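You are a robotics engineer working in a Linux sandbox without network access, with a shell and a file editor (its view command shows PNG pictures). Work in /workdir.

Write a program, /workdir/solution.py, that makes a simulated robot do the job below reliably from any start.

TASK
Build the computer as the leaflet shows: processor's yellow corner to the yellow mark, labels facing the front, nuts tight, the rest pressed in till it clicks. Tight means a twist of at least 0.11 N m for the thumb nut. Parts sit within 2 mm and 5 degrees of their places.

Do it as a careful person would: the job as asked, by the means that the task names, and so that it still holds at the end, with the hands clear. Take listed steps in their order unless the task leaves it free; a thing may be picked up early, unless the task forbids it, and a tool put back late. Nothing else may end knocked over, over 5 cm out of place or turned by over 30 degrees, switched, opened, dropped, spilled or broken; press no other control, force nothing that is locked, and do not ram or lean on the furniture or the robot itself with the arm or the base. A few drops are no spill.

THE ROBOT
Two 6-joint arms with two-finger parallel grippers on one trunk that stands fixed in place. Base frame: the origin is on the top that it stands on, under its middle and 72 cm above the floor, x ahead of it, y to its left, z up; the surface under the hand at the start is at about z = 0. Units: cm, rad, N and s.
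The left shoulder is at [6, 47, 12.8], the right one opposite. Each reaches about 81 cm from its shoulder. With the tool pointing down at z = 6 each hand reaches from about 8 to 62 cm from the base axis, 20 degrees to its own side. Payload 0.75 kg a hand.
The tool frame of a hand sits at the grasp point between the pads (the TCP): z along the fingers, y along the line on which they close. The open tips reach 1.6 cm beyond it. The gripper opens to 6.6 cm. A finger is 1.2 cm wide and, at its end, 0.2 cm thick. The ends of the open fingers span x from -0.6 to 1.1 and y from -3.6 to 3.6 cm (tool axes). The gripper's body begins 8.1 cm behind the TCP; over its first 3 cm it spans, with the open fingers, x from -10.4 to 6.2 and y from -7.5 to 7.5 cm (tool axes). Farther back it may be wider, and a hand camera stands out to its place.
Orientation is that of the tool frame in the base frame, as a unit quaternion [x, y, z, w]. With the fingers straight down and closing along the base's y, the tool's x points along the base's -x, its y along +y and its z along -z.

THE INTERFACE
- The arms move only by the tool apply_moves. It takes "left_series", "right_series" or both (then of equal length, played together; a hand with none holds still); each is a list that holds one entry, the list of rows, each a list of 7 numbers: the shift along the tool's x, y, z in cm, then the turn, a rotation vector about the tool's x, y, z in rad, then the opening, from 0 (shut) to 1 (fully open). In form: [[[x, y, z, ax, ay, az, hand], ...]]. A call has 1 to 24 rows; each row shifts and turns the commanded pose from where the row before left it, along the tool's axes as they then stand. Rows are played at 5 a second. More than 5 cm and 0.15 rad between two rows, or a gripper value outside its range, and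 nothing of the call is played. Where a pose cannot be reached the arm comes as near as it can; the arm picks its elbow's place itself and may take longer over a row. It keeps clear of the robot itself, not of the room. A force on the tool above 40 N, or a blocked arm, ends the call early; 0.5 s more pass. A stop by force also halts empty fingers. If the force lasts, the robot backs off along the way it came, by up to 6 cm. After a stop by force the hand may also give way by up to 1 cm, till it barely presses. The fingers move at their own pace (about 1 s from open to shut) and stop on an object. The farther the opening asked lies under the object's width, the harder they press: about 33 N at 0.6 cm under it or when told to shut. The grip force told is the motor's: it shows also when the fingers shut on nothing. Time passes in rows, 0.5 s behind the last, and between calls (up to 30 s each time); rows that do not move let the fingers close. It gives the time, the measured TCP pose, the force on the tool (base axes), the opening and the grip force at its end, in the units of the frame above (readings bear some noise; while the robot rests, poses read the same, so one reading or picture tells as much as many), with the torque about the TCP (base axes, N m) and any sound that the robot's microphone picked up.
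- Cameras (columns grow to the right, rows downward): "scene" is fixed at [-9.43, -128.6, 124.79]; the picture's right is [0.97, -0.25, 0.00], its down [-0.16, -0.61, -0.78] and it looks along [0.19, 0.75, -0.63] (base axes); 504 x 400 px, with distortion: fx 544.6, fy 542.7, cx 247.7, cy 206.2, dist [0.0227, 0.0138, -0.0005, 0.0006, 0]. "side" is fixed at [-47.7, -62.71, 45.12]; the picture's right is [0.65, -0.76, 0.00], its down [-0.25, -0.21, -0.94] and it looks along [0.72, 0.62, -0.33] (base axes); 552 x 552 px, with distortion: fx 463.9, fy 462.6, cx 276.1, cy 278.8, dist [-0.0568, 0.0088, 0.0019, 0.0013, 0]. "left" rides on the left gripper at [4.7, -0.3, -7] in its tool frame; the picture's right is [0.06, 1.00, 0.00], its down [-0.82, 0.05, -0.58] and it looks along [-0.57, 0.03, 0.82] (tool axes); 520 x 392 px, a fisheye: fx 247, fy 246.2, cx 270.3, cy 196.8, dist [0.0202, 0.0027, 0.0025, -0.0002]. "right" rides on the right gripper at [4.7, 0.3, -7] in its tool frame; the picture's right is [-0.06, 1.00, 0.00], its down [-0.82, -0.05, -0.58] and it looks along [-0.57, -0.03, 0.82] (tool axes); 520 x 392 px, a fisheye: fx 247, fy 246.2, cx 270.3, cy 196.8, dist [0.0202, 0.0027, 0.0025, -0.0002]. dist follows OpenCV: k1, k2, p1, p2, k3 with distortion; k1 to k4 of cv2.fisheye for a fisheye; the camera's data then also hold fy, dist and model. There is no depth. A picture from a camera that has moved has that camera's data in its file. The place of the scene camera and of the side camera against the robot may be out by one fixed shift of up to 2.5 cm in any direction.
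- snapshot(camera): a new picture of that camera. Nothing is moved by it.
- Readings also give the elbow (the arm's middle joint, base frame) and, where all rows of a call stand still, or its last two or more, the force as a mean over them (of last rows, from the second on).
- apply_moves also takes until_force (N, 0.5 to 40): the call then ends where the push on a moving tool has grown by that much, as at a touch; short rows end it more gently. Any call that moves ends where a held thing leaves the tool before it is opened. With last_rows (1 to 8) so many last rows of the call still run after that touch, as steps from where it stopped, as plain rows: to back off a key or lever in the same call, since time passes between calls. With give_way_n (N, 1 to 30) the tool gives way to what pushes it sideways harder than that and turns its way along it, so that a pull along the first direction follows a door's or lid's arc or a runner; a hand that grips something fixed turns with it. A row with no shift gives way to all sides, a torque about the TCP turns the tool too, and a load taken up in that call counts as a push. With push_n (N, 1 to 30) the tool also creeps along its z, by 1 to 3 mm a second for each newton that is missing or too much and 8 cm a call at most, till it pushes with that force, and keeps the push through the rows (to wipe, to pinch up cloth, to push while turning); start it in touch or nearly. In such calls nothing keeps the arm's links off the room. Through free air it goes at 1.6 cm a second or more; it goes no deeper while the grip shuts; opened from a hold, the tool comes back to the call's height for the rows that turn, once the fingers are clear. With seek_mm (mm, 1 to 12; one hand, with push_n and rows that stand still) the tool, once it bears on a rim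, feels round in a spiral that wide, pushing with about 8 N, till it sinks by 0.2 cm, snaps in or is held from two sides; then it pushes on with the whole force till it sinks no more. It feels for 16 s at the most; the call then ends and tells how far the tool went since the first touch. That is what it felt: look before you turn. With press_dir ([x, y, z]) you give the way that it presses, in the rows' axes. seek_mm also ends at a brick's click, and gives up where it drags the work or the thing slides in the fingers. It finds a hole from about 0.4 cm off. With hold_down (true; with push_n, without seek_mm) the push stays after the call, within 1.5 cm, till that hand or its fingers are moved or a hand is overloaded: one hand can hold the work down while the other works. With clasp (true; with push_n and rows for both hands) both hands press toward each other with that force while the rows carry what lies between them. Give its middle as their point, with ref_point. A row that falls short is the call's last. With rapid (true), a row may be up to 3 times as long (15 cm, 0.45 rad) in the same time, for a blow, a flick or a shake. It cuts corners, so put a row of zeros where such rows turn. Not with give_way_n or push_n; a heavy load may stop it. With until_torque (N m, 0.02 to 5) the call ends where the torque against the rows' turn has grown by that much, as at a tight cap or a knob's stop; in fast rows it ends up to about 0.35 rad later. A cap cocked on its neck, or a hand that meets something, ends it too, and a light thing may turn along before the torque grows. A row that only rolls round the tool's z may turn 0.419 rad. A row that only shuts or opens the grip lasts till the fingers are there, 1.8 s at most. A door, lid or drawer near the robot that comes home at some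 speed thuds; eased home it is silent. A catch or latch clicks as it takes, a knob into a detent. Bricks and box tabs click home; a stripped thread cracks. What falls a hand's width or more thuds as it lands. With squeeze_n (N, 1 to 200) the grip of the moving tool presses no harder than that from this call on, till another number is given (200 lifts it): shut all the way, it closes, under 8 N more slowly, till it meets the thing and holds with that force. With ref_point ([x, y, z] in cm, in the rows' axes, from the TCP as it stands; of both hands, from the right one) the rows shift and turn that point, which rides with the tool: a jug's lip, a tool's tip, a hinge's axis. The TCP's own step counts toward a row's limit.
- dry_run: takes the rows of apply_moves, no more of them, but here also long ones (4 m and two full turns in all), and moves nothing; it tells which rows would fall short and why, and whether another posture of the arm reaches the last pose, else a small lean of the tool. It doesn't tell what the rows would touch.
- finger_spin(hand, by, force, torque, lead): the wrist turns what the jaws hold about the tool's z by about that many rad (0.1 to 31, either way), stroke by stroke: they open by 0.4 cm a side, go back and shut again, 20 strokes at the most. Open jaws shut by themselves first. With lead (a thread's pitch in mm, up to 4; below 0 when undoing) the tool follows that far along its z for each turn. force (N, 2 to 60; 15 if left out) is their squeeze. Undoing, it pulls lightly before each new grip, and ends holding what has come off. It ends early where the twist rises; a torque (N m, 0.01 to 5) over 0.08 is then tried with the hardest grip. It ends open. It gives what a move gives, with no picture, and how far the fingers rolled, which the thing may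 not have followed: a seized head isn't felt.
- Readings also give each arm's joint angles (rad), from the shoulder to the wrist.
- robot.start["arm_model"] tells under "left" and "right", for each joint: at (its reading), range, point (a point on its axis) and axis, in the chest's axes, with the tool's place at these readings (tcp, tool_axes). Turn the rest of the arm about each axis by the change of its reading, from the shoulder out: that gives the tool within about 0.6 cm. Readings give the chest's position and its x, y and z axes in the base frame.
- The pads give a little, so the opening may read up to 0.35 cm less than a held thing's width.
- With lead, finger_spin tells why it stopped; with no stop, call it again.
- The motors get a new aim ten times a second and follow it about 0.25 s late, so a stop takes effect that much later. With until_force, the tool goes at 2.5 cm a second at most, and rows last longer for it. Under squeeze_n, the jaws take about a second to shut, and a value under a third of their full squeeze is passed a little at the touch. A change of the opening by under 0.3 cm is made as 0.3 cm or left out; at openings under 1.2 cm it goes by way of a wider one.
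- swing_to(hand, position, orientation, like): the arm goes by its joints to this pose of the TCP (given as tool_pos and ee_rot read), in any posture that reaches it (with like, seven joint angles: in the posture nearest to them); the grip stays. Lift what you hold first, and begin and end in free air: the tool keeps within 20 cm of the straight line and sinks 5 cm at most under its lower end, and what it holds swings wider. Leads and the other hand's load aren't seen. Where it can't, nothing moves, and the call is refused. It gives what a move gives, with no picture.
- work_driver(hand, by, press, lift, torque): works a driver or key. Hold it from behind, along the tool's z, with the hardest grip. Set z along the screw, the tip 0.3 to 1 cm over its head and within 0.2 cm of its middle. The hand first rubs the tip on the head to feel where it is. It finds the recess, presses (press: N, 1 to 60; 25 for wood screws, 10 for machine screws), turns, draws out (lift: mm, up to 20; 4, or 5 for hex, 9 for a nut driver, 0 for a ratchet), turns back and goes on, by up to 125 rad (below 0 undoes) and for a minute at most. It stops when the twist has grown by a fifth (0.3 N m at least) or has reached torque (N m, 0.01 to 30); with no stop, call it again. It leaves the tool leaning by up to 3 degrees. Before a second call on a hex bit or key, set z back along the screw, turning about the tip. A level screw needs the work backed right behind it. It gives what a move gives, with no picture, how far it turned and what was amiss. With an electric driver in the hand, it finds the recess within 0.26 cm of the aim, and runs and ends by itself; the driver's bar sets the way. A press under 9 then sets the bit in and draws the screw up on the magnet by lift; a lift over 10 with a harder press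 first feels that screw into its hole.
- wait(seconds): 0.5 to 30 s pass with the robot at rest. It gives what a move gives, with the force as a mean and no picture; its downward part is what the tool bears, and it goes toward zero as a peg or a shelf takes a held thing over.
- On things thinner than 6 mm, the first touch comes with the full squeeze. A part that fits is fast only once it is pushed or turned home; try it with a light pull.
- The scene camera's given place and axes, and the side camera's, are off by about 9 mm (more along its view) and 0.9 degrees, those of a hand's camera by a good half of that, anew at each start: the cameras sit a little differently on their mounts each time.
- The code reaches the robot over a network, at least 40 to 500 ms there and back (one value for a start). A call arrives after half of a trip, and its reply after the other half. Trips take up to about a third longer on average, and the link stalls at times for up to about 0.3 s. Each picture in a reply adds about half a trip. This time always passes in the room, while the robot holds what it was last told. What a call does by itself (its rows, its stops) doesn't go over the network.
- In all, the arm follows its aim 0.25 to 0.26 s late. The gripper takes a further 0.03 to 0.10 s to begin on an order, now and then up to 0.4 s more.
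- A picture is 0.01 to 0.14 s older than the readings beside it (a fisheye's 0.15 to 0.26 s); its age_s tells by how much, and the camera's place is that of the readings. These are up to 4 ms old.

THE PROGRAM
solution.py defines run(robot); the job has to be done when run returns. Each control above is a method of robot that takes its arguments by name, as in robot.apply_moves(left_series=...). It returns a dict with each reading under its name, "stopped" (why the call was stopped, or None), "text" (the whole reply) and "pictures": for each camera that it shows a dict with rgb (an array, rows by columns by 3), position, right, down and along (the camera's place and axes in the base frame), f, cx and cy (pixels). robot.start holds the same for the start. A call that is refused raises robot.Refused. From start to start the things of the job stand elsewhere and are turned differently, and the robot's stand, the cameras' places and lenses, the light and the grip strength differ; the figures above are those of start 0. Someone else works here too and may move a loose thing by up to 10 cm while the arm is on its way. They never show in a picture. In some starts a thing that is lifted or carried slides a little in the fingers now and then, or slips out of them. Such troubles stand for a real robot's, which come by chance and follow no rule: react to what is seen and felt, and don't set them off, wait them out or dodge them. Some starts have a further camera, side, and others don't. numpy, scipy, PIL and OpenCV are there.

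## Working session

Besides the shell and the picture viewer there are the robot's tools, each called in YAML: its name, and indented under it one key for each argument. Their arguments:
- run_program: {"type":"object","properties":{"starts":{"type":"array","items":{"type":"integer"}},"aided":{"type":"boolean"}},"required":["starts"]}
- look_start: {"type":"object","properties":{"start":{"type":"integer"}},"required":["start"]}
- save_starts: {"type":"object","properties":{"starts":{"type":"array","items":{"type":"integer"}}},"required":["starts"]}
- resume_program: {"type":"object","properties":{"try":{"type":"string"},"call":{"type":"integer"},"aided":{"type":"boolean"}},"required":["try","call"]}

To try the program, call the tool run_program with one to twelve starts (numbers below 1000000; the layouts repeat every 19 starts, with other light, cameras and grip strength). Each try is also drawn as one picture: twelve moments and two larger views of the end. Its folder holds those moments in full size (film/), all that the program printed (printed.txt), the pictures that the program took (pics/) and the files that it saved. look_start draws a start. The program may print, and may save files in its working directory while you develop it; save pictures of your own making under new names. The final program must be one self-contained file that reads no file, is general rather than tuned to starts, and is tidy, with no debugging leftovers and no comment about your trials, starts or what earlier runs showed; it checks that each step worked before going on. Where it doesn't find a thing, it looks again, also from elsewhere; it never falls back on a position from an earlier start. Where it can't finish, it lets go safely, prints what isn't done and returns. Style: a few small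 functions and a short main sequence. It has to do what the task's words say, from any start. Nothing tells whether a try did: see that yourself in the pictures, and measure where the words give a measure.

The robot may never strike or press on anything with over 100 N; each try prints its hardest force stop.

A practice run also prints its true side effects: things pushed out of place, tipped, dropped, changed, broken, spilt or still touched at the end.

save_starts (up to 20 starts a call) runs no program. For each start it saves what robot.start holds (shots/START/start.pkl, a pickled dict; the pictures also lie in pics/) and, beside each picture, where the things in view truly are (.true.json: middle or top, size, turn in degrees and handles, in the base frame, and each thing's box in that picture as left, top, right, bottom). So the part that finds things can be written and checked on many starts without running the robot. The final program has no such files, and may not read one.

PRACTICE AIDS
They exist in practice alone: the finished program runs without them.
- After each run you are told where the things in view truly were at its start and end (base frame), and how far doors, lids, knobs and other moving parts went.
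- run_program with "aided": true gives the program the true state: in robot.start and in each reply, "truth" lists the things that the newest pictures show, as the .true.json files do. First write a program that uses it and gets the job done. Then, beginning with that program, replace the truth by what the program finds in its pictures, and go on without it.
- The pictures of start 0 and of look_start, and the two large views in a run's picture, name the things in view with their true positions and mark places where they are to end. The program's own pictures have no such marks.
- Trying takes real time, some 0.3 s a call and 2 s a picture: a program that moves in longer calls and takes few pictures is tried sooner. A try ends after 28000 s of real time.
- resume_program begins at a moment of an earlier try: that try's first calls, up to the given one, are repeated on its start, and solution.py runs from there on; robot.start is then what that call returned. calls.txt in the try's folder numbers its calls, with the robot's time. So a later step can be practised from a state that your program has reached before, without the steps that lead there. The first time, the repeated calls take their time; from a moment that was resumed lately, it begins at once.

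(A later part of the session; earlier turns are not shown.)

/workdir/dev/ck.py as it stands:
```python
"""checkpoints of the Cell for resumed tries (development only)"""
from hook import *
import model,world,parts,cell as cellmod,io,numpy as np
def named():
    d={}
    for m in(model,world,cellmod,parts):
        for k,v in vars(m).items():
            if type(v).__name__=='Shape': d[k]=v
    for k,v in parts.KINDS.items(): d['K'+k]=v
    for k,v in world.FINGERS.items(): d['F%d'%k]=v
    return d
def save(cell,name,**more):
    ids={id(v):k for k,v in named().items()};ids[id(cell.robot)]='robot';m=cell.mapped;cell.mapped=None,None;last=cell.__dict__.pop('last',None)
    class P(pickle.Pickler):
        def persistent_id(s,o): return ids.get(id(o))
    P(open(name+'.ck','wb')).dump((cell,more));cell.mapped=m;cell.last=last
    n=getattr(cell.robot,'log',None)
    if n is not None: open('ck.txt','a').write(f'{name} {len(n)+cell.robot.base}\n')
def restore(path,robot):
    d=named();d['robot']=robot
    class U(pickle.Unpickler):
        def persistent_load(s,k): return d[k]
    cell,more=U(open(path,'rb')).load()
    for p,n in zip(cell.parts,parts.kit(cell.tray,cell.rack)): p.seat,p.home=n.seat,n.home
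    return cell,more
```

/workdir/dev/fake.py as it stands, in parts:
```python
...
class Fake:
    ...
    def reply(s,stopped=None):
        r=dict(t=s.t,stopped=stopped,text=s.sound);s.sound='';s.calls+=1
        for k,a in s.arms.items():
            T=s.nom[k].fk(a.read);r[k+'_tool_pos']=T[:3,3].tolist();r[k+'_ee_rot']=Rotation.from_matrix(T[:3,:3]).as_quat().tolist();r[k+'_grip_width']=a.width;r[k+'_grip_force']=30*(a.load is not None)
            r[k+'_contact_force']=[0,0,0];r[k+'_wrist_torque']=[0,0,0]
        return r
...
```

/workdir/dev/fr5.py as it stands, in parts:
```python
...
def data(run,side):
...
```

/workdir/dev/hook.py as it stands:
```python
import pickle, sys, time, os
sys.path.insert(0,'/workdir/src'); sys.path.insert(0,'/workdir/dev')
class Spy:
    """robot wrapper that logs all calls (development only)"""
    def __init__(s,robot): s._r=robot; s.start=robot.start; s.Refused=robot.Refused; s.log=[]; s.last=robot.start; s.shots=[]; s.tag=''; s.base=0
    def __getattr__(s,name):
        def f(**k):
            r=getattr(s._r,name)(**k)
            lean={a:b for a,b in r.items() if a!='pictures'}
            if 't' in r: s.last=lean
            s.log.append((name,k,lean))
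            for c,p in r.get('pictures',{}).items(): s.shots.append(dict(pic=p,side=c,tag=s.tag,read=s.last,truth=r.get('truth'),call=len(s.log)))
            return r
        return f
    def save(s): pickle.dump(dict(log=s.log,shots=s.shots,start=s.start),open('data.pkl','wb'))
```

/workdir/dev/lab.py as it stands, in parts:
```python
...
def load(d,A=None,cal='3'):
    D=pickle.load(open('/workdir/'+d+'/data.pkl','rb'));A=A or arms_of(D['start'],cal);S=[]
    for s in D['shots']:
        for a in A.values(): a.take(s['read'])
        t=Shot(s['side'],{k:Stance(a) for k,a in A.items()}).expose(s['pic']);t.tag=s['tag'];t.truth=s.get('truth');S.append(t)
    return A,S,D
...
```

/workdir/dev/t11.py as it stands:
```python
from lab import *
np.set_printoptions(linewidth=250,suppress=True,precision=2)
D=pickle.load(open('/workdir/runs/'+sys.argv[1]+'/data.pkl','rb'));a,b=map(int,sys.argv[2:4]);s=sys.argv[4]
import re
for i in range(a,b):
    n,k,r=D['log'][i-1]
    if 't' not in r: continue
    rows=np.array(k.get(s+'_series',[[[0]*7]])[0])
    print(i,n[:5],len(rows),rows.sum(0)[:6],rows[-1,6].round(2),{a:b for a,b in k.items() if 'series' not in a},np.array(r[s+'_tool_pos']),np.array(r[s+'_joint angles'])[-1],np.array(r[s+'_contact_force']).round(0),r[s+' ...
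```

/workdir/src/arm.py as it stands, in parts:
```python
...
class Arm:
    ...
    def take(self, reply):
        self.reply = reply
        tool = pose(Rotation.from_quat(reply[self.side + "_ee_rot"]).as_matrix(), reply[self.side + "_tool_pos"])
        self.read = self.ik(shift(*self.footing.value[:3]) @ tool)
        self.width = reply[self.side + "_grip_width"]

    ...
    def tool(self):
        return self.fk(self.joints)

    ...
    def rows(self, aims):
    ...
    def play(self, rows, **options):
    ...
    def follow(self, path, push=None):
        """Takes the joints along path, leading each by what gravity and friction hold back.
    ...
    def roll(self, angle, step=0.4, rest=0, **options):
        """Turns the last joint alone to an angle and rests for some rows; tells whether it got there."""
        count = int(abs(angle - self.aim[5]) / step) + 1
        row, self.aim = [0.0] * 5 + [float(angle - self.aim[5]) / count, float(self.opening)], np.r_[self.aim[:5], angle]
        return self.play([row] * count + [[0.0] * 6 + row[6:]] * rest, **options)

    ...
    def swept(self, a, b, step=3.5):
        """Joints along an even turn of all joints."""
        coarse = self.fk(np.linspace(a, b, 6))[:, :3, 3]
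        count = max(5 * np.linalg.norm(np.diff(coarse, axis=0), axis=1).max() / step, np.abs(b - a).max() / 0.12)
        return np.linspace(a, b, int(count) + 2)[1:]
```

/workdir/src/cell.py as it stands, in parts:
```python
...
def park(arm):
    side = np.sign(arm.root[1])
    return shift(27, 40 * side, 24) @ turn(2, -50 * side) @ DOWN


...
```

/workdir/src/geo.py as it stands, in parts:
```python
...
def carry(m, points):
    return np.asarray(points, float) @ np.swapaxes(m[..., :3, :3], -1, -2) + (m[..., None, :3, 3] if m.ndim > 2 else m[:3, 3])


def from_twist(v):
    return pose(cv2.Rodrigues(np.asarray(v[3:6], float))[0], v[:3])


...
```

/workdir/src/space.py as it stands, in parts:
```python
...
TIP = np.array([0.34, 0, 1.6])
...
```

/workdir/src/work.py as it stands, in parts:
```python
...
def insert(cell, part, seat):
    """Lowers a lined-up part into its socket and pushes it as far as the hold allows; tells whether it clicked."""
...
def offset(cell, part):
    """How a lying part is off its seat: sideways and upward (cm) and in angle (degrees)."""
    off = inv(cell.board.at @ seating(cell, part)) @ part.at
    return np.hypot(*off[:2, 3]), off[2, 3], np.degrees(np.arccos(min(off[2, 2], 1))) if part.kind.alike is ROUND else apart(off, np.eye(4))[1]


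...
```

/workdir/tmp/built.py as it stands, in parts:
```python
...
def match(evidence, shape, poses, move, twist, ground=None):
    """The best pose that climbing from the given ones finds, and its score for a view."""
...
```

```bash
cd /workdir/runs; grep -v "carrier" 042_start5/log.txt | cut -c1-330 | awk '!/no way to hold/ && !/@trouble1/' | sed -n 1,110p
```

```text
    merits [-23, 21, 29]
    refined ['43/44', '31/44']
beeper l 0.2 tilt 0 
    refined ['43/44', '29/44', '42/43']
    held 22 34 [-0.01  0.16  0.59] [ 2.36  0.01 -0.01]
    held 11 29 [0.   0.14 0.55] [ 1.61 -0.04  0.01]
    held 13 30 [-0.    0.15  0.55] [ 1.62 -0.01  0.  ]
  lined 2 [ 0.02 -0.04  0.02] [ 0. -0. -0.]
@over0 131
    entered [-0.03  0.13  0.03]  0N [-0.02  0.1   0.02]    4N [0.03 0.06 0.01]    8N [ 0.03  0.06 -0.01]    12N [ 0.03  0.1  -0.06]  
@let0 139
  0N [-0.05  0.11  0.04]    4N [-0.04  0.09  0.04]    8N [-0.04  0.08  0.03]    12N [-0.04  0.08  0.03]    16N [-0.04  0.07  0.02]    20N [-0.04  0.08  0.02]    24N [-0.04  0.07  0.01]    28N [-0.03  0.07  0.02]    32N [-0.02  0.07  0.02]  
    refined ['25/28', '14/35']
    merits [-1, -1, -1]
!! the beeper was not found [None, None]
@trouble0 273
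!! the beeper was not found [None, None]
@trouble0b 416
!! the beeper was not found [None, None]
@trouble0c 559
!! the beeper was not found [None, None]
@trouble0d 700
!! the beeper was not found [None, None]
@trouble0e 841
!! the beeper was not found [None, None]
@trouble0f 986
!! the beeper was not found [None, None]
@trouble0g 1127
!! the beeper was not found [None, None]
@trouble0h 1270
!! the beeper was not found [None, None]
@trouble0i 1409
!! the beeper was not found [None, None]
@trouble0j 1563
!! the beeper was not found [None, None]
@trouble0k 1710
!! the beeper was not found [None, None]
@trouble0l 1852
!! the beeper was not found [None, None]
@trouble0m 1999
@end0 1999
    merits [39, 38, 44]
    refined ['42/50', '26/34']
    merits [37, 22, 40]
    refined ['26/39', '27/41']
    merits [38, 40, 49]
    refined ['31/39', '42/44']
    merits [65, 63, 77]
    refined ['42/48', '42/43']
    merits [20, 11, 13]
    refined ['26/38', '29/40']
    merits [19, 23, 32]
    refined ['31/43', '34/47']
    merits [52, 41, 61]
    refined ['36/43', '45/49']
    merits [24, 38, 34]
    refined ['40/49', '35/36']
    merits [21, 1, 27]
    refined ['31/41', '40/44']
    merits [38, 44, 42]
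    refined ['40/44', '32/43']
    merits [53, 51, 60]
    refined ['23/35', '47/48']
    merits [9, -3, 14]
    refined ['49/51', '24/40']
    merits [27, 31, 26]
    refined ['32/47', '23/40']
    merits [26, 28, 35]
    refined ['33/42', '44/49']
@end1 2092
    merits [219, 215]
    refined ['138/141', '178/183']
processor r 0.3 tilt 10 
    refined ['138/141', '181/183', '196/214']
    held 158 185 [-0.    0.07  0.26] [-0.16  0.02  0.09]
  lined 2 [-0.   -0.01 -0.09] [ 0.1 -0.1  0. ]
@over2 2136
    entered [-0.04 -0.02 -0.02]  0N [ 0.06  0.09 -0.03]    4N [ 0.05  0.08 -0.04]  
@let2 2142
    refined ['155/176', '102/170']
    refined ['102/170', '155/176']
  seen [0.06 0.05 0.97]
@in2 2151
    merits [1360, 1360]
    refined ['184/189', '217/255']
heat sink r 0.6 tilt 10 
    refined ['184/189', '218/255', '256/264']
    held 281 358 [0.   0.18 1.43] [-1.21 -0.37  0.03]
  lined 1 [-0.    0.02  0.07] [0.2 0.  0.1]
@over3 2187
    entered [-0.1  -0.17  0.56]  0N [-0.02 -0.02  0.58]  
@let3 2192
    refined ['112/207', '84/133']
    refined ['83/142', '113/200']
  seen [ 0.07 -0.    2.22]
@in3 2200
    merits [28, 33, 35]
    refined ['32/47', '36/42']
thumb nut r 0.2 tilt 10 
    refined ['32/49', '37/43', '41/50']
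    held 28 36 [0.   0.17 2.82] [0.16 0.05 0.02]
  lined 2 [-0.04  0.06  0.07] [ 0.2 -0.1  0. ]
@over4 2253
    entered [0.09 0.29 0.88]  0N [-0.01  0.01  0.84]  
!! the thumb nut did not go in [None, None]
@trouble4 2257
    held 51 59 [0.   0.18 2.74] [ 4.91 -0.12  0.03]
thumb nut r 0.1 tilt 10 
  lined 5 [-0.01  0.03 -0.15] [ 0.3 -0.1 -0.1]
@over4b 2308
```

```bash
cd /workdir/runs; grep -v "carrier" 042_start6/log.txt | cut -c1-330 | awk '!/@trouble1/' | uniq | sed -n 1,140p
```

```text
    merits [6, 16, -2]
    refined ['34/42', '25/27']
!! no way to hold the beeper [None, None]
@trouble0 91
    merits [27, 22, -20]
    refined ['28/29', '31/43']
!! no way to hold the beeper [None, None]
@trouble0b 98
    merits [19, 17, -3]
    refined ['34/44', '26/28']
!! no way to hold the beeper [None, None]
@trouble0c 105
    merits [11, -2, -10]
    refined ['29/30', '21/36']
!! no way to hold the beeper [None, None]
@trouble0d 111
    merits [15, 15, -7]
    refined ['34/44', '24/31']
!! no way to hold the beeper [None, None]
@trouble0e 117
    merits [20, 24, -22]
    refined ['35/38', '32/34']
!! no way to hold the beeper [None, None]
@trouble0f 123
    merits [18, 28, -9]
    refined ['33/34', '32/36']
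!! no way to hold the beeper [None, None]
@trouble0g 129
    merits [27, 36, -11]
    refined ['20/21', '33/39']
beeper r 11.1 tilt 50 relay
    refined ['38/40', '33/37', '39/44']
    blocked [0.44 0.44] [0.04 0.05 0.44] None
!! the right hand was held up [None, None]
@trouble0h 147
    merits [18, 15, 8]
    refined ['36/37', '32/41']
beeper r 14.6 tilt 50 relay
    refined ['34/36', '36/39', '36/40']
    blocked [0.44 0.43] [0.27 0.02 0.43] None
!! the right hand was held up [None, None]
@trouble0i 165
    merits [20, 10, -2]
    refined ['38/43', '29/30']
!! no way to hold the beeper [None, None]
@trouble0j 173
    merits [17, 18, -25]
    refined ['39/40', '34/43']
!! no way to hold the beeper [None, None]
@trouble0k 180
    merits [26, 21, 5]
    refined ['39/46', '34/40']
!! no way to hold the beeper [None, None]
@trouble0l 186
    merits [22, 17, -11]
    refined ['35/42', '34/36']
!! no way to hold the beeper [None, None]
@trouble0m 192
    merits [19, 23, -11]
    refined ['36/37', '25/34']
!! no way to hold the beeper [None, None]
@trouble0n 199
@end0 199
    merits [49, 50, 62]
    refined ['49/53', '31/41']
!! no way to hold the coin cell [None, None]
    merits [24, 34, 27]
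    refined ['38/48', '38/47']
!! no way to hold the coin cell [None, None]
    merits [44, 39, 56]
    refined ['39/47', '39/46']
!! no way to hold the coin cell [None, None]
    merits [44, 39, 56]
    refined ['35/43', '43/47']
!! no way to hold the coin cell [None, None]
    merits [23, 20, 22]
    refined ['27/39', '42/52']
!! no way to hold the coin cell [None, None]
    merits [30, 25, 32]
    refined ['42/49', '18/31']
!! no way to hold the coin cell [None, None]
    merits [1, 16, 11]
    refined ['28/39', '18/25']
!! no way to hold the coin cell [None, None]
    merits [-18, 36, 56]
    refined ['39/47', '41/48']
!! no way to hold the coin cell [None, None]
    merits [12, 24, 23]
    refined ['35/45', '25/35']
!! no way to hold the coin cell [None, None]
    merits [29, 32, 31]
    refined ['31/43', '30/45']
!! no way to hold the coin cell [None, None]
    merits [26, 25, 53]
    refined ['47/51', '24/33']
!! no way to hold the coin cell [None, None]
    merits [27, 27, 24]
    refined ['45/48', '31/38']
!! no way to hold the coin cell [None, None]
    merits [41, 35, 37]
    refined ['43/50', '29/36']
!! no way to hold the coin cell [None, None]
    merits [32, 25, 46]
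    refined ['36/43', '37/49']
!! no way to hold the coin cell [None, None]
@end1 293
    merits [300, 296]
    refined ['137/165', '128/143']
processor r 0.0 tilt 0 
    refined ['138/165', '132/145', '201/230']
    held 163 191 [0.   0.04 0.19] [-0.46  0.01 -0.04]
  lined 1 [-0.02 -0.01 -0.02] [ 0.2 -0.1 -0. ]
@over2 333
    entered [-0.01  0.02  0.09]  0N [-0.01 -0.03 -0.05]    0N [-0.02 -0.02 -0.06]    4N [-0.02 -0.02 -0.07]  
@let2 340
    refined ['173/190', '130/185']
    refined ['130/185', '173/190']
  seen [0.03 0.05 0.36]
@in2 348
    merits [372, 362]
    refined ['130/219', '124/139']
heat sink r 0.9 tilt 10 
    refined ['148/215', '125/139', '177/194']
    slid? False 53 167 168 178 [-0.02 -0.29  0.15 -0.1   0.01 -0.  ]
    held 168 178 [-0.    0.16  1.6 ] [12.02  0.03 -0.27]
    slid? False 28 264 76 237 [-0.02 -0.27 -0.11 -0.17  0.    0.  ]
    slid? True 76 237 164 208 [ 0.   -0.54  0.08 -0.28  0.   -0.  ]
    blocked [0.7  0.4  0.34] [-0.59  0.41  0.34] None
    held 178 370 [-0.03  0.52  1.82] [45.76 -0.64 -0.49]
    blocked [0.61 0.33 0.2  0.2 ] [-0.64  0.49  0.2 ] None
    blocked [0.39 0.27 0.21] [-0.7   0.42  0.21] None
    held 202 398 [-0.02  0.53  1.81] [45.74 -0.48 -0.49]
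  lined 5 [-2.16  1.36  0.35] [0.3 1.7 1.2]
@over3 423
    entered [-0.43  0.27  1.72]  0N [-0.38  0.21  1.68]  
!! the heat sink did not go in [None, None]
@trouble3 428
    held 257 366 [-0.03  0.41  1.9 ] [49.54 -0.59 -0.25]
heat sink r 0.1 tilt 10 
!! no free way for the right arm [None, None]
```

```bash
cd /workdir/dev; python - <<'E'
from hook import *
import re,numpy as np
PLAIN=re.compile(r'^(t:|left|right|chest|stops so)')
D=pickle.load(open('/workdir/runs/042_start5/data.pkl','rb'))
for i,(n,k,r) in enumerate(D['log']):
    t=' '.join(l[:200] for l in r.get('text','').split('\n') if l and not PLAIN.match(l))
    if 'heard' in t or (r.get('stopped') and 'torque' not in r['stopped']): print(i+1,t[-330:])
E
python t11.py 042_start5 120 140 left; grep -v "carrier" ../runs/042_start5/log.txt | cut -c1-330 | sed -n '/@over4b/,/@over5/p' | head -70
```

```text
138 heard: snap
2796 stopped in row 13 (right hand): the force on the tool passed its limit at 40 N (the readings are from after the stop); the commanded pose is now the measured one
3376 stopped in row 17 (right hand): the force on the tool passed its limit at 40 N (the readings are from after the stop); the commanded pose is now the measured one
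3858 stopped in row 3 (left hand): the held thing left the tool; the commanded pose is now the measured one
3911 stopped in row 4 (left hand): the force on the tool passed its limit at 40 N (the readings are from after the stop); the commanded pose is now the measured one
3913 stopped in row 10 (left hand): the held thing left the tool; the commanded pose is now the measured one
4193 stopped in row 17 (right hand): the force on the tool passed its limit at 45 N (the readings are from after the stop); the commanded pose is now the measured one
4199 stopped in row 6 (right hand): the force on the tool passed its limit at 56 N (the readings are from after the stop); the commanded pose is now the measured one
4413 stopped in row 17 (right hand): the force on the tool passed its limit at 48 N (the readings are from after the stop); the commanded pose is now the measured one
4719 stopped in row 2 (right hand): the force on the tool passed its limit at 40 N (the readings are from after the stop) (hand on the robot's body); the commanded pose is now the measured one
5851 heard: snap
120 apply 3 [ 0.13  0.12  1.35 -0.   -0.03 -0.01] 0.0 {} [25.87 13.92  4.51] 2.058 [-2.  3.  4.] 0.07 1.04 
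121 apply 2 [ 0.32 -0.8  -1.45  0.04  0.02  0.01] 0.0 {} [26.11 13.44  4.89] 2.054 [ 3. -4. -5.] 0.05 1.04 
122 apply 2 [-0.57  0.49  0.38 -0.02 -0.01 -0.01] 0.0 {} [26.13 13.69  4.81] 2.053 [ 5. -9. -3.] 0.07 1.04 
123 apply 2 [ 0.07  0.19  0.07 -0.01 -0.   -0.  ] 0.0 {} [26.05 13.79  4.8 ] 2.051 [ 4. -8. -4.] -0.02 1.04 
124 wait 1 [0 0 0 0 0 0] 0 {'seconds': 0.5} [26.05 13.81  4.8 ] 2.051 [ 5. -7. -4.] -0.03 1.04 
127 apply 2 [-0.06 -0.06 -0.01  0.    0.02  0.  ] 0.0 {} [26.09 13.9   4.7 ] 2.04 [ 6. -9. -2.] -0.02 1.04 
128 apply 2 [ 0.16 -0.04 -0.15  0.    0.01 -0.  ] 0.0 {} [26.02 13.83  4.8 ] 2.035 [ 5. -8. -4.] -0.06 1.04 
129 wait 1 [0 0 0 0 0 0] 0 {'seconds': 0.5} [26.02 13.83  4.82] 2.035 [ 4. -7. -4.] -0.05 1.04 
132 apply 3 [-0.05  0.3   1.81 -0.02 -0.01 -0.  ] 0.0 {} [25.98 13.92  4.03] 2.037 [0. 2. 4.] 0.01 1.04 
133 apply 2 [ 0.34 -0.4  -0.18  0.01  0.    0.01] 0.0 {} [25.99 13.88  4.02] 2.032 [-3.  9.  5.] -0.02 1.04 
134 apply 2 [-0.04  0.08  0.29 -0.   -0.   -0.  ] 0.0 {} [26.04 13.84  4.01] 2.032 [-4. 12. 12.] 0.01 1.04 
135 apply 2 [-0.22  0.38  0.49 -0.01 -0.01  0.  ] 0.0 {} [26.04 13.84  3.99] 2.032 [-0.  3. 19.] 0.03 1.04 
136 apply 2 [-0.16  0.3   0.42 -0.01 -0.01  0.  ] 0.0 {} [26.04 13.88  3.94] 2.033 [-1.  3. 22.] -0.02 1.04 
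137 apply 2 [ 0.19 -0.47 -1.04  0.02  0.01 -0.  ] 0.0 {} [26.05 13.88  3.94] 2.033 [-5.  9.  6.] -0.01 1.04 
138 apply 3 [-0.04 -0.12 -0.41  0.01  0.   -0.  ] 0.42 {} [26.   13.85  3.95] 2.033 [-1.  2. -0.] -0.08 2.74 
139 apply 4 [-0.03 -0.42 -4.42  0.02  0.01 -0.01] 0.42 {} [26.04 13.74  7.48] 2.037 [ 1. -3. -7.] -0.06 2.74 
@over4b 2308
    entered [ 0.02 -0.04  0.54]  0N [ 0.02 -0.03  0.54]  
@let4 2313
    0 2.8 0.17    1 2.8 0.73    2 2.8 -0.07    3 2.8 0.18    4 2.8 0.12    5 2.8 -0.58    6 1.7 -0.27!! the thumb nut was missed [None, None]
@trouble4b 2401
!! the thumb nut was missed [None, None]
@trouble4c 2425
    blocked [0.65 0.63] [0.06 0.07 0.63] None
!! the left hand was held up [None, None]
@trouble4d 2442
    refined ['0/19', '3/28']
    merits [-15, -6, -4]
    moved [ 0.98 -0.04  0.05  0.    0.    0.01] 0.7
!! the thumb nut was not found [None, None]
@trouble4e 2566
!! the thumb nut was not found [None, None]
@trouble4f 2705
!! the right arm was stopped: stopped in row 13 (right hand): the force on the tool passed its limit at 40 N (the readings are from after the stop); the commanded pose is now the measured one [None, 'stopped in row 13 (right hand): the force on the tool passed its limit at 40 N (the readings are from after the stop); the command
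@trouble4g 2796
!! the thumb nut was not found [None, None]
@trouble4h 2931
!! the thumb nut was not found [None, None]
@trouble4i 3075
    refined ['14/22', '13/21']
    refined ['13/21', '13/23']
!! no way to hold the thumb nut [None, None]
@trouble4j 3175
    refined ['10/12']
    refined ['7/10']
!! no way to hold the thumb nut [None, None]
@trouble4k 3181
    refined ['6/19', '4/14']
    merits [-4, -3, -3]
    refined ['0/30', '0/24']
    merits [-2, -3, -1]
    refined ['3/8']
    merits [-7, -2, -9]
!! the thumb nut could not be made out [None, None]
@trouble4l 3274
    refined ['12/22']
    merits [-17, -12, -23]
!! the right arm was stopped: stopped in row 17 (right hand): the force on the tool passed its limit at 40 N (the readings are from after the stop); the commanded pose is now the measured one [None, 'stopped in row 17 (right hand): the force on the tool passed its limit at 40 N (the readings are from after the stop); the command
@trouble4m 3376
    refined ['14/57', '21/47']
    merits [-30, -19, -27]
    refined ['14/46', '22/51']
    merits [-37, -39, -36]
!! the thumb nut could not be made out [None, None]
@trouble4n 3657
@end4 3657
    merits [7, 26, 24]
    refined ['36/54', '37/51']
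thumb nut r 0.0 tilt 0 relay
    refined ['37/54', '38/52', '49/58']
    held 26 37 [ 0.   -0.    2.77] [ 0.64  0.04 -0.  ]
    refined ['48/49', '69/71']
    refined ['69/71', '48/49']
thumb nut l 0.0 tilt 0 
    refined ['69/71', '48/49', '53/54']
    held 45 47 [ 0.01 -0.12  2.7 ] [ 0.52  0.16 -0.  ]
  lined 2 [ 0.01 -0.02  0.01] [-0.1 -0.1  0.2]
@over5 3732
```

```bash
cd /workdir/dev; cat > t12.py <<'E'
from lab import *
from work import *
import ck
np.set_printoptions(linewidth=250,suppress=True,precision=2)
run,ckn,side,b=sys.argv[1:5];BASE=int(os.environ.get("B",0))
cell,more=ck.restore(f'/workdir/runs/{run}/{ckn}.ck',None);D=pickle.load(open(f'/workdir/runs/{run}/data.pkl','rb'));arm=[x for x in cell.arms if x.side==side][0]
a=[int(l.split()[1]) for l in open(f'/workdir/runs/{run}/ck.txt') if l.split()[0]==ckn][0]
print('bias',arm.bias*1e3,'offset',arm.offset.value,'shoulder',arm.shoulder)
cmd=arm.fk(arm.aim)
for i in range(a-BASE,int(b)-BASE):
    n,k,r=D['log'][i]
    if n=='apply_moves' and side+'_series' in k:
        arm.take(r)
        for row in k[side+'_series'][0]: cmd=cmd@from_twist(row[:6])
        if r['stopped'] or 'now the meas' in r['text']: cmd=arm.fk(arm.read)
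        q=arm.ik(cmd)
        print(f"{i+1+BASE} {len(k[side+'_series'][0])} tip {carry(arm.tool,TIP)} lag {((q-arm.read-arm.sag(arm.read))*1e3).round()} q {(arm.read*1e3).round()} {np.round(r[side+'_contact_force'])} w{r[side+'_grip_width']} {'STOP' if r['stopped'] else ''}{'RESET' if 'now the meas' in r['text'] else ''}")
E
python t12.py 042_start5 let4 left 2402
```

```text
bias [ -0.22   1.7   -0.54 -10.26   2.31  10.68] offset [ 0.   -0.    0.   -0.03 -0.01 -0.01] shoulder [ 5.94 47.33 12.92]
2314 15 tip [26.77 40.1  22.48] lag [  3. -10.  10.  -1.   5.  -4.] q [-337. -446. 1965.   21. 1626.  560.] [ 7. -3.  3.] w6.61 
```

```bash
cd /workdir/dev; python t12.py 042_start5 let4 right 2402
```

```text
bias [ -2.5  -11.3  -11.83  -2.12   3.09   1.62] offset [-0.02 -0.   -0.01  0.04  0.06  0.04] shoulder [  6.08 -47.26  12.84]
2315 24 tip [37.99 -0.27 10.11] lag [ -1. -15.  22.  -5. -15.  -0.] q [ 993.  905.  509.  -33. 1660.    7.] [ -7. -12.  -1.] w3.36 
2316 3 tip [38.06 -0.29  9.81] lag [  1. -15.  22.  -5. -13.   2.] q [ 995.  921.  487.  -40. 1673. -109.] [-13. -20.  -4.] w3.36 
2317 3 tip [38.08 -0.28  9.86] lag [ -2. -11.  14.  -3. -10.   1.] q [ 995.  920.  488.  -41. 1671. -109.] [-10. -16.  -3.] w6.55 
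2320 3 tip [38.13 -0.21  9.84] lag [ -3. -15.  22.  -1. -12.   1.] q [ 996.  925.  478.  -42. 1674. -109.] [-2. -4.  1.] w2.66 
2321 7 tip [38.5   0.15  8.92] lag [ -2. -18.  -3.  -2.   1.  -2.] q [  995.   928.   504.   -42.  1661. -2848.] [-4. -5. -5.] w2.66 
2322 2 tip [38.29 -0.17  7.08] lag [ -4. -30.   3.  -0.  -4.  -0.] q [  996.   893.   633.   -43.  1575. -2852.] [16. 26.  2.] w2.66 
2323 2 tip [38.28 -0.1   7.62] lag [ -6. -24. -21.   0.  10.  -2.] q [  996.   880.   639.   -41.  1571. -2843.] [ 2.  3. -6.] w2.66 
2324 2 tip [38.34  0.    8.52] lag [ -7.   2. -14.  -1.   2.  -1.] q [  996.   881.   608.   -40.  1593. -2851.] [-12. -18.  -4.] w2.66 
2325 2 tip [38.35 -0.    8.01] lag [ -7.  10. -19.  -3.  14.  -2.] q [  995.   878.   631.   -40.  1573. -2844.] [1. 3. 2.] w2.66 
2326 3 tip [38.37 -0.08  7.95] lag [-4. -4. -7. -1.  4.  1.] q [  995.   882.   624.   -41.  1581. -2845.] [ 8. 11.  4.] w2.66 
2327 1 tip [38.36 -0.09  7.93] lag [ -4.  -0. -15.  -0.  10.  -2.] q [  995.   879.   632.   -42.  1575. -2848.] [4. 6. 2.] w2.66 
2328 3 tip [38.24 -0.27  6.26] lag [ -4. -25.  -2.   1.  -0.   1.] q [  995.   882.   680.   -43.  1538. -2851.] [15. 24.  2.] w2.66 
2329 2 tip [38.3  -0.05  6.63] lag [ -4. -19. -15.  -0.  12.   5.] q [  996.   868.   695.   -40.  1518. -2850.] [14. 24.  3.] w2.66 
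2330 3 tip [38.37 -0.04  6.94] lag [ -2. -15.   2.  -3.  -1.   3.] q [  994.   870.   682.   -38.  1529. -2850.] [12. 20.  7.] w1.68 
2331 2 tip [38.36 -0.04  6.94] lag [ -3. -11.   7.  -3.  -2.   3.] q [  994.   868.   685.   -37.  1526. -2851.] [ 6. 10.  4.] w1.68 
2332 15 tip [38.2   0.05  6.85] lag [-3. -8. -2. -2.  4.  7.] q [ 994.  865.  693.  -38. 1520. 2843.] [13. 18.  5.] w1.68 
2333 2 tip [38.19  0.04  6.86] lag [ -3. -13.  -3.  -3.   7.   3.] q [ 994.  864.  695.  -38. 1520. 2843.] [ -8. -11.  -3.] w1.68 
2334 3 tip [38.19  0.02  6.83] lag [ -3. -11. -10.   0.   9.   1.] q [ 994.  864.  696.  -40. 1519. 2844.] [11. 17.  2.] w2.66 
2335 15 tip [38.38 -0.09  7.11] lag [ -3. -12.   2.   0.  -1.  -4.] q [  994.   865.   684.   -40.  1529. -2846.] [-0. -2. -1.] w2.66 
2336 2 tip [38.27 -0.02  6.65] lag [ -2.  -9.  14.   1. -11.   2.] q [  998.   885.   662.   -44.  1545. -2853.] [-6. -9.  0.] w2.66 
2337 2 tip [38.35  0.05  6.7 ] lag [ -9. -34.  37.   4. -23.   0.] q [  997.   885.   662.   -44.  1541. -2845.] [6. 9. 1.] w2.66 
2338 2 tip [38.29 -0.17  5.9 ] lag [ -9. -37.  18.   7.  -8.  -7.] q [  996.   877.   703.   -45.  1513. -2844.] [15. 25.  1.] w2.66 
2339 2 tip [38.28 -0.22  6.62] lag [ -7. -38.  21.   2. -16.   1.] q [  993.   875.   682.   -36.  1536. -2857.] [ 9. 14. -1.] w2.66 
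2340 2 tip [38.12 -0.2   6.2 ] lag [ -2. -32.   9.  -2.  -2.   5.] q [  995.   867.   711.   -37.  1514. -2854.] [16. 25.  2.] w2.66 
2341 2 tip [38.21 -0.23  6.38] lag [ -1.  -3. -15.  -3.  11.   2.] q [  995.   865.   709.   -40.  1515. -2846.] [ -8. -13.  -4.] w2.66 
2342 2 tip [38.34 -0.08  7.01] lag [-2. -8.  8. -2. -8. -1.] q [  996.   879.   661.   -42.  1548. -2851.] [-13. -21.  -4.] w2.66 
2343 3 tip [38.52  0.07  7.51] lag [ -4. -15.  21.   2. -14.   1.] q [  996.   881.   642.   -45.  1555. -2852.] [-0.  1.  3.] w1.65 
2344 2 tip [38.53  0.07  7.51] lag [ -4. -14.  16.  -1. -18.   1.] q [  995.   865.   671.   -45.  1531. -2852.] [ 9. 14. 11.] w1.65 
2345 15 tip [38.22  0.07  7.36] lag [ -4.  -7.  -3.  -4. -10.  11.] q [ 995.  858.  690.  -42. 1524. 2839.] [-16. -23.  -4.] w1.68 
2346 2 tip [38.21  0.07  7.36] lag [ -4. -17.   7.  -1.  -8.  -2.] q [ 995.  858.  691.  -42. 1523. 2842.] [-15. -23.  -8.] w1.68 
2347 3 tip [38.27  0.18  7.55] lag [ -5. -16.   7.  -1.  -6.   0.] q [ 996.  857.  686.  -42. 1523. 2842.] [-6. -8. -3.] w2.66 
2348 15 tip [38.54  0.    7.55] lag [ -3. -17.   8.  -1.  -7.  -6.] q [  993.   858.   684.   -42.  1524. -2844.] [ -7. -12.  -4.] w2.66 
2349 3 tip [38.44 -0.13  6.72] lag [-1.  1.  2.  2.  2. -2.] q [  994.   868.   692.   -43.  1521. -2850.] [1. 1. 3.] w2.66 
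2350 2 tip [38.3  -0.09  6.58] lag [ 0.  0. -7. -1. -1.  2.] q [  994.   875.   684.   -38.  1529. -2851.] [-5. -8. -1.] w2.66 
2351 3 tip [38.3  -0.09  6.58] lag [-3. -6. -8.  1.  3.  1.] q [  995.   872.   689.   -39.  1525. -2851.] [14. 20.  7.] w1.68 
2352 2 tip [38.29 -0.1   6.58] lag [-2. -3.  6. -2. -3.  2.] q [  994.   869.   694.   -38.  1521. -2851.] [-12. -18.   1.] w1.68 
2353 15 tip [38.17  0.01  6.5 ] lag [-3. -3.  3.  0.  1.  4.] q [ 995.  869.  697.  -40. 1517. 2846.] [ 7. 11.  8.] w1.68 
2354 2 tip [38.17  0.01  6.5 ] lag [-3. -7.  7. -0. -5. -1.] q [ 995.  870.  695.  -42. 1519. 2850.] [4. 7. 4.] w1.68 
2355 3 tip [38.22  0.04  7.03] lag [ -3. -12.  20.  -2. -18.   2.] q [ 995.  871.  677.  -41. 1535. 2848.] [-6. -8. -0.] w2.66 
2356 15 tip [38.43 -0.07  6.6 ] lag [ -3. -14.  10.   2.  -7.  -9.] q [  995.   873.   686.   -45.  1523. -2841.] [6. 6. 0.] w2.66 
2357 2 tip [38.34 -0.03  6.58] lag [-2. -8.  5. -2.  3. -2.] q [  994.   872.   690.   -37.  1520. -2850.] [1. 1. 0.] w2.66 
2358 3 tip [38.3  -0.09  6.77] lag [ -4. -15.  14.  -0. -14.  -2.] q [  994.   875.   677.   -38.  1536. -2847.] [6. 9. 4.] w1.68 
2359 2 tip [38.3  -0.09  6.77] lag [ -4.  -9.  16.   0. -10.  -0.] q [  995.   873.   681.   -39.  1532. -2847.] [11. 17. 10.] w1.68 
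2360 15 tip [38.18  0.    6.69] lag [-2. -1. -3. -2.  6. 10.] q [ 993.  864.  700.  -37. 1516. 2840.] [-3. -6.  0.] w1.68 
2361 2 tip [38.19  0.    6.68] lag [ -4. -22.  26.   0. -18.  -4.] q [ 993.  874.  682.  -37. 1531. 2844.] [ 8. 13.  5.] w1.68 
2362 3 tip [38.22 -0.01  6.68] lag [ -3. -12.  13.  -1. -10.  -2.] q [ 992.  871.  688.  -36. 1525. 2844.] [-2. -5.  0.] w2.66 
2363 15 tip [38.37 -0.2   6.32] lag [ -3. -15.   6.  -0.  -5.  -5.] q [  992.   873.   695.   -37.  1520. -2845.] [ 9. 13.  3.] w2.66 
2364 2 tip [38.45  0.16  6.97] lag [  0. -15.   8.  -4.  -1.  -2.] q [  995.   874.   673.   -39.  1526. -2849.] [ 9. 13.  3.] w2.66 
2365 2 tip [38.31 -0.02  6.44] lag [ -1. -16.   8.  -2.   0.  -1.] q [  997.   874.   691.   -43.  1519. -2850.] [-3. -4. -3.] w2.66 
2366 3 tip [38.36 -0.06  6.66] lag [ -3. -19.  21.  -0. -17.  -2.] q [  997.   880.   672.   -45.  1536. -2848.] [11. 17.  9.] w1.68 
2367 2 tip [38.36 -0.06  6.65] lag [-3. -5.  5. -1. -1.  2.] q [  997.   873.   686.   -46.  1525. -2849.] [10. 16. 10.] w1.68 
2368 15 tip [38.19  0.05  6.56] lag [-3. -4. -0. -3.  4.  5.] q [ 997.  871.  691.  -45. 1521. 2845.] [ -9. -14.  -1.] w1.68 
2369 2 tip [38.19  0.05  6.56] lag [-4. -6. -1. -1.  3.  0.] q [ 997.  869.  696.  -45. 1517. 2847.] [11. 20.  7.] w1.68 
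2370 3 tip [38.17  0.03  6.6 ] lag [-4. -9. -3. -2.  2.  2.] q [ 997.  867.  699.  -45. 1516. 2846.] [ -7. -11.  -3.] w2.66 
2371 15 tip [38.28 -0.27  6.33] lag [ -3. -10.  -9.  -1.  -0.  -7.] q [  996.   868.   704.   -46.  1518. -2843.] [-0. -0. -2.] w2.66 
2372 2 tip [38.34 -0.16  6.63] lag [ -6.   5. -10.   6.   1.  -8.] q [  997.   868.   694.   -48.  1522. -2844.] [-13. -21.  -4.] w2.66 
2373 2 tip [38.49 -0.09  6.3 ] lag [ -4.  -5.   6.   5. -11.  -1.] q [  992.   884.   677.   -39.  1528. -2856.] [-14. -20.  -3.] w2.66 
2374 2 tip [38.27  0.04  6.11] lag [ -1. -29.  12.  -0. -10.   2.] q [  996.   881.   688.   -38.  1519. -2851.] [ 5.  7. -3.] w2.66 
2375 2 tip [38.25 -0.03  6.1 ] lag [ -3. -31.   7.  -3.  -1.   0.] q [  996.   876.   698.   -38.  1514. -2848.] [17. 25.  2.] w2.66 
2376 2 tip [38.33  0.1   6.79] lag [ -4. -25.  -4.  -4.   4.  -2.] q [  997.   867.   692.   -40.  1515. -2853.] [16. 25.  1.] w2.66 
2377 2 tip [38.46 -0.2   6.33] lag [ -3. -18.  26.  -5. -16.   1.] q [  991.   887.   669.   -39.  1540. -2848.] [-13. -21.  -3.] w2.66 
2378 2 tip [38.39 -0.17  5.78] lag [  1. -34.  15.  -3.  -5.  -6.] q [  994.   878.   704.   -43.  1509. -2846.] [14. 21.  1.] w2.66 
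2379 3 tip [38.32 -0.09  5.8 ] lag [ -4. -24.  17.  -2.  -6.  -1.] q [  996.   878.   704.   -44.  1508. -2848.] [ 5.  6. -0.] w1.68 
2380 2 tip [38.21 -0.22  5.79] lag [ -3. -30.  10.  -1. -10.  -7.] q [  998.   887.   687.   -46.  1530. -2845.] [-15. -25. -13.] w1.68 
2381 15 tip [38.01 -0.15  5.8 ] lag [ -3. -25.   0.  -1.  -5.   5.] q [ 998.  882.  697.  -46. 1524. 2845.] [14. 21.  3.] w1.68 
2382 2 tip [38.01 -0.15  5.8 ] lag [ -3. -34.   8.  -1. -10.  -6.] q [ 998.  882.  697.  -46. 1524. 2845.] [15. 25.  1.] w1.68 
2383 3 tip [38.24 -0.27  5.79] lag [  2. -23.  12.  -4.  -5.  -3.] q [ 993.  880.  700.  -45. 1520. 2844.] [13. 20.  3.] w2.66 
2384 15 tip [38.41 -0.38  5.8 ] lag [  0. -22.  10.   1.  -3.  -8.] q [  994.   879.   702.   -50.  1518. -2842.] [5. 7. 0.] w2.66 
2385 2 tip [38.36 -0.1   6.29] lag [ -1. -31.   3.   1.  -3.  -4.] q [  995.   871.   701.   -43.  1512. -2852.] [13. 20.  0.] w2.66 
2386 3 tip [38.39 -0.13  6.09] lag [ -1. -22.   1.  -1.   2.  -4.] q [  995.   870.   710.   -43.  1504. -2850.] [12. 18.  0.] w1.51 
2387 2 tip [38.39 -0.14  6.09] lag [ -2. -20.  -1.  -1.   3.  -3.] q [  994.   869.   711.   -43.  1504. -2850.] [-1. -2. -1.] w1.51 
2388 15 tip [37.26  0.21  6.04] lag [ 0. 23.  6.  0.  0.  0.] q [1004.  865.  721.  -37. 1499. 1717.] [-2. -3.  0.] w1.46 STOPRESET
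2389 2 tip [37.26  0.2   6.05] lag [ 1. -5. -4.  1. -1. 11.] q [1004.  867.  716.  -37. 1503. 1706.] [ -3.  -5. -12.] w1.46 
2390 3 tip [37.51  0.39  6.49] lag [ 4. -1. 13. -3. -1. 21.] q [1001.  867.  702.  -33. 1504. 1692.] [ 2.  2. -3.] w2.66 
2391 12 tip [40.55 -1.38  7.12] lag [49. 11. 11. 17. -0. 15.] q [  955.   855.   704.   -54.  1503. -2865.] [ -5. -17.  -6.] w2.58 
2392 4 tip [40.39 -1.41  7.19] lag [43. 17. 28. 15. -5. 20.] q [  957.   858.   697.   -54.  1515. -2865.] [ 2. -6.  1.] w2.6 
2393 4 tip [40.11 -1.41  6.91] lag [78. 33. 17. 27.  8.  9.] q [  961.   846.   729.   -53.  1495. -2837.] [12. -0.  6.] w2.55 
2394 4 tip [33.71  2.18  5.97] lag [-2. 31.  2.  5.  2. 13.] q [ 1077.   864.   726.   -19.  1513. -2853.] [-12. -21.  -3.] w2.66 
2395 6 tip [38.2  -0.03  6.27] lag [-1. 23. 18. -1. -2. 16.] q [  995.   871.   702.   -35.  1512. -2848.] [-13. -19.  -4.] w2.66 
2396 2 tip [38.19 -0.02  6.43] lag [  3.  -3.  41.  -3. -14.  18.] q [  997.   872.   695.   -39.  1519. -2850.] [ 5.  8. -2.] w2.66 
2397 2 tip [38.1  -0.21  5.79] lag [  1. -13.  42.  -2. -14.  21.] q [  998.   872.   717.   -42.  1507. -2851.] [16. 24.  1.] w2.66 
2398 2 tip [38.15 -0.2   6.29] lag [-1. -7. 29.  1. -4. 20.] q [  997.   856.   730.   -42.  1497. -2848.] [ 9. 15. -0.] w2.66 
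2399 3 tip [38.16 -0.23  6.34] lag [ 1.  0. 31. -0. -6. 16.] q [  996.   855.   730.   -42.  1498. -2846.] [-3. -3. -4.] w0.0 
2400 3 tip [38.15 -0.28  6.32] lag [ 2.  1. 32. -0. -9. 20.] q [  996.   855.   730.   -42.  1500. -2851.] [-1. -2. -4.] w2.69 
2401 4 tip [38.19 -0.27 10.16] lag [ 2. 18. 27.  1. -5. 20.] q [  996.   866.   581.   -44.  1633. -2854.] [-13. -20.  -5.] w2.69 
2402 24 tip [37.39 -1.48 12.57] lag [ 1. 18. 24.  0. -4. 23.] q [ 996.  823.  580.  -41. 1674. -498.] [1. 1. 3.] w2.69 
```

```bash
cd /workdir/dev; cat > k2.py <<'E'
from lab import *
from work import *
import ck
np.set_printoptions(linewidth=250,suppress=True,precision=2)
cell,more=ck.restore(f'/workdir/runs/042_start5/let4.ck',None);D=pickle.load(open(f'/workdir/runs/042_start5/data.pkl','rb'));arm=cell.arms[1]
for i in range(2350,2375):
    n,k,r=D['log'][i];arm.take(r);print(i+1,(arm.read*1e3).round(),np.array(r['right_joint angles'])*1e3,r['right_tool_pos'],r['right_ee_rot'],r['right_elbow'])
print(r['text'])
print(D['start']['arm_model']['right'])
for arm in cell.arms:
  A=[];B=[]
  for n,k,r in D['log']:
    if 't' in r: arm.take(r);A.append(arm.read);B.append(r[arm.side+'_joint angles'])
  A,B=np.array(A),np.array(B)[:,[0,1,3,4,5,6]];m=np.isfinite(A).all(1)&(A[:,2]>1)&(A[:,4]>.5)
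  for j in range(6):
    c=np.polyfit(B[m,j],A[m,j],1);print(arm.side,j,c*(1,1e3),(A[m,j]-np.polyval(c,B[m,j])).std()*1e3)
E
python k2.py
```

```text
2351 [  995.   872.   689.   -39.  1525. -2851.] [  993.   871.     0.   689.   -38.  1524. -2854.] [38.22, 1.14, 7.91] [0.938, 0.345, 0.034, -0.001] [20.6, -24.5, 27.6]
2352 [  994.   869.   694.   -38.  1521. -2851.] [  993.   871.     0.   693.   -38.  1522. -2854.] [38.21, 1.13, 7.91] [0.938, 0.345, 0.034, -0.002] [20.6, -24.59, 27.61]
2353 [ 995.  869.  697.  -40. 1517. 2846.] [ 993.  869.    0.  696.  -40. 1517. 2845.] [38.24, 1.13, 7.83] [0.798, 0.601, 0.034, 0.009] [20.6, -24.59, 27.61]
2354 [ 995.  870.  695.  -42. 1519. 2850.] [ 995.  873.    0.  691.  -40. 1522. 2847.] [38.24, 1.13, 7.83] [0.799, 0.6, 0.034, 0.01] [20.59, -24.49, 27.48]
2355 [ 995.  871.  677.  -41. 1535. 2848.] [ 995.  871.    0.  675.  -42. 1534. 2847.] [38.29, 1.16, 8.36] [0.799, 0.6, 0.035, 0.009] [20.6, -24.51, 27.6]
2356 [  995.   873.   686.   -45.  1523. -2841.] [  995.   873.     0.   688.   -44.  1522. -2841.] [38.33, 1.17, 7.94] [0.94, 0.341, 0.037, 0.0] [20.59, -24.51, 27.51]
2357 [  994.   872.   690.   -37.  1520. -2850.] [  995.   873.     0.   688.   -38.  1522. -2850.] [38.26, 1.2, 7.91] [0.938, 0.344, 0.035, -0.003] [20.59, -24.51, 27.51]
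2358 [  994.   875.   677.   -38.  1536. -2847.] [  995.   876.     0.   675.   -38.  1536. -2848.] [38.22, 1.15, 8.1] [0.939, 0.343, 0.033, -0.001] [20.62, -24.49, 27.4]
2359 [  995.   873.   681.   -39.  1532. -2847.] [  995.   873.     0.   681.   -38.  1531. -2850.] [38.22, 1.15, 8.1] [0.939, 0.343, 0.034, -0.001] [20.61, -24.51, 27.5]
2360 [ 993.  864.  700.  -37. 1516. 2840.] [ 993.  866.    0.  696.  -37. 1518. 2840.] [38.26, 1.11, 8.02] [0.797, 0.603, 0.035, 0.007] [20.6, -24.6, 27.7]
2361 [ 993.  874.  682.  -37. 1531. 2844.] [ 993.  873.    0.  684.  -37. 1529. 2843.] [38.27, 1.12, 8.01] [0.798, 0.601, 0.032, 0.008] [20.69, -24.5, 27.48]
2362 [ 992.  871.  688.  -36. 1525. 2844.] [ 991.  873.    0.  686.  -37. 1527. 2843.] [38.3, 1.1, 8.01] [0.799, 0.601, 0.033, 0.007] [20.71, -24.61, 27.51]
2363 [  992.   873.   695.   -37.  1520. -2845.] [  991.   873.     0.   695.   -37.  1520. -2845.] [38.29, 1.04, 7.64] [0.94, 0.341, 0.032, -0.001] [20.7, -24.5, 27.49]
2364 [  995.   874.   673.   -39.  1526. -2849.] [  995.   873.     0.   675.   -38.  1525. -2848.] [38.35, 1.38, 8.31] [0.938, 0.344, 0.039, -0.005] [20.58, -24.49, 27.51]
2365 [  997.   874.   691.   -43.  1519. -2850.] [  997.   873.     0.   693.   -44.  1517. -2850.] [38.22, 1.22, 7.77] [0.938, 0.346, 0.036, 0.0] [20.58, -24.49, 27.51]
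2366 [  997.   880.   672.   -45.  1536. -2848.] [  997.   878.     0.   674.   -45.  1534. -2848.] [38.27, 1.19, 7.99] [0.938, 0.344, 0.035, 0.002] [20.6, -24.42, 27.39]
2367 [  997.   873.   686.   -46.  1525. -2849.] [  997.   873.     0.   684.   -45.  1525. -2848.] [38.26, 1.18, 7.99] [0.938, 0.345, 0.037, 0.001] [20.6, -24.52, 27.5]
2368 [ 997.  871.  691.  -45. 1521. 2845.] [ 997.  873.    0.  688.  -44. 1524. 2843.] [38.25, 1.17, 7.9] [0.797, 0.602, 0.035, 0.011] [20.6, -24.52, 27.5]
2369 [ 997.  869.  696.  -45. 1517. 2847.] [ 997.  869.    0.  695.  -44. 1517. 2845.] [38.25, 1.17, 7.9] [0.798, 0.602, 0.036, 0.011] [20.5, -24.49, 27.61]
2370 [ 997.  867.  699.  -45. 1516. 2846.] [ 997.  867.    0.  695.  -44. 1518. 2845.] [38.23, 1.15, 7.94] [0.797, 0.602, 0.036, 0.011] [20.48, -24.59, 27.73]
2371 [  996.   868.   704.   -46.  1518. -2843.] [  997.   869.     0.   703.   -45.  1517. -2843.] [38.19, 0.98, 7.66] [0.939, 0.342, 0.034, 0.003] [20.49, -24.58, 27.61]
2372 [  997.   868.   694.   -48.  1522. -2844.] [  995.   869.     0.   695.   -45.  1522. -2845.] [38.24, 1.09, 7.97] [0.939, 0.343, 0.037, 0.002] [20.6, -24.61, 27.61]
2373 [  992.   884.   677.   -39.  1528. -2856.] [  993.   880.     0.   682.   -40.  1524. -2857.] [38.41, 1.15, 7.63] [0.938, 0.346, 0.033, 0.0] [20.69, -24.51, 27.3]
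2374 [  996.   881.   688.   -38.  1519. -2851.] [  997.   881.     0.   686.   -37.  1518. -2854.] [38.19, 1.28, 7.44] [0.938, 0.346, 0.033, -0.001] [20.69, -24.4, 27.3]
2375 [  996.   876.   698.   -38.  1514. -2848.] [  997.   876.     0.   700.   -38.  1511. -2847.] [38.17, 1.2, 7.43] [0.938, 0.344, 0.033, -0.001] [20.59, -24.48, 27.5]
t: 5785.0
left_tool_pos: [26.98, 40.17, 24.06]
left_ee_rot: [0.429, 0.903, 0.01, -0.004]
left_contact_force: [-0.2, 0.0, -0.2]
left_wrist_torque: [-0.01, -0.01, -0.03]
left_grip_width: 6.61
left_grip_force: 0.0
left_joint angles: [0.333, -0.454, 0.0, 1.97, -0.021, 1.632, -0.555]
left_elbow: [-1.41, 49.59, 42.4]
right_tool_pos: [38.17, 1.2, 7.43]
right_ee_rot: [0.938, 0.344, 0.033, -0.001]
right_contact_force: [16.8, 24.9, 1.7]
right_wrist_torque: [-0.21, 0.24, 0.04]
right_grip_width: 2.66
right_grip_force: 0.1
right_joint angles: [0.997, 0.876, 0.0, 0.7, -0.038, 1.511, -2.847]
right_elbow: [20.59, -24.48, 27.5]
right joints allow a turn about the tool's z of: [5.76, -0.175]
chest position: [0.02, -0.0, 12.81]
chest axes: [[1.0, 0.0, 0.0], [0.0, 1.0, 0.0], [0.0, 0.0, 1.0]]
{'at': [0.86045, -0.00035, 0.0, 1.3275, 0.00035, 1.82963, 0.85591], 'range': [[-3.05433, 3.05433], [-1.81514, 1.22173], [0.0, 0.0], [0.03491, 3.10669], [-3.05433, 3.05433], [-1.8326, 2.19911], [-3.05433, 3.05433]], 'point': [[6.0, -47.0, -4.8], [6.0, -47.0, 0.0], [6.0, -47.0, 0.0], [9.88, -42.49, 30.01], [22.53, -27.78, 34.83], [28.86, -20.42, 37.24], [28.76, -20.54, 26.77]], 'axis': [[0.0, 0.0, 1.0], [-0.7581, 0.6521, 0.0], [0.0, 0.0, 0.0], [-0.7581, 0.6521, 0.0], [0.6329, 0.7357, 0.2413], [-0.7582, 0.6521, 0.0003], [-0.0101, -0.0113, -0.9999]], 'slides': [False, False, False, False, False, False, False], 'tcp': [28.67, -20.65, 17.27], 'tool_axes': [[-1.0, -0.0038, 0.0093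], [-0.0039, 0.9999, -0.0113], [-0.0093, -0.0113, -0.9999]]}
left 0 [-1.    0.02] 1.0142686058196961
left 1 [ 1.   -0.73] 0.8838633948457385
left 2 [1.   1.62] 0.9986820458254437
left 3 [-1.  -0.2] 1.0834537742810402
left 4 [1.   1.47] 1.0906237465754796
left 5 [-1.   -1.09] 1.2565235321055221
right 0 [1.   0.05] 0.9585351432155523
right 1 [ 1.   -0.37] 0.9459166035127314
right 2 [1.   2.16] 0.9993529112700335
right 3 [1.   0.17] 1.1755857199146411
right 4 [1.   0.22] 1.091425080243651
right 5 [1.   1.08] 1.4051971897150748
```

```bash
cd /workdir; cat > solution.py <<'E'
import sys; sys.path.insert(0,'/workdir/dev')
from ex import *
def run(robot):
    r=Spy(robot);L,arm=Arm(r,'left'),Arm(r,'right')
    L.follow(L.swept(L.joints,L.ik(park(L))))
    q0=np.array([.995,.80,.69,-.04,1.56,0])
    arm.follow(arm.swept(arm.joints,q0));print(arm.tool[:3,3])
    def show(t):
        J=np.array(arm.reply['right_joint angles'])[[0,1,3,4,5,6]]
        print(t,'cmd',((arm.aim-a0)*1e3).round()[[1,2,4]],'q',((J-J0)*1e3).round()[[1,2,4]],'j5lag',round((arm.aim[4]-J[4])*1e3))
    def step(d,zeros=1,wig=0):
        a=arm.aim+np.array([0,d[0],d[1],0,d[2],0])*1e-3
        way=[arm.aim,a+np.r_[0,0,0,0,0,wig]]+[a]*(zeros+(wig>0))
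        arm.aim=a;arm.play(arm.rows(way))
    arm.roll(.5);arm.roll(0,rest=3)
    a0=arm.aim.copy();J0=np.array(arm.reply['right_joint angles'])[[0,1,3,4,5,6]];show('start')
    for wig in(0,.03):
        for name,d in(('null',(-4,8,-4)),('j5',(0,0,4)),('j3',(0,6,0)),('j2',(6,0,0))):
            for s in(1,1,1,1,-1,-1,-1,-1):
                step(np.array(d)*s,1,wig);show(f'{name} w{wig}')
            step((0,0,0),8);show('rest')
E
```

```text
(no output)
```

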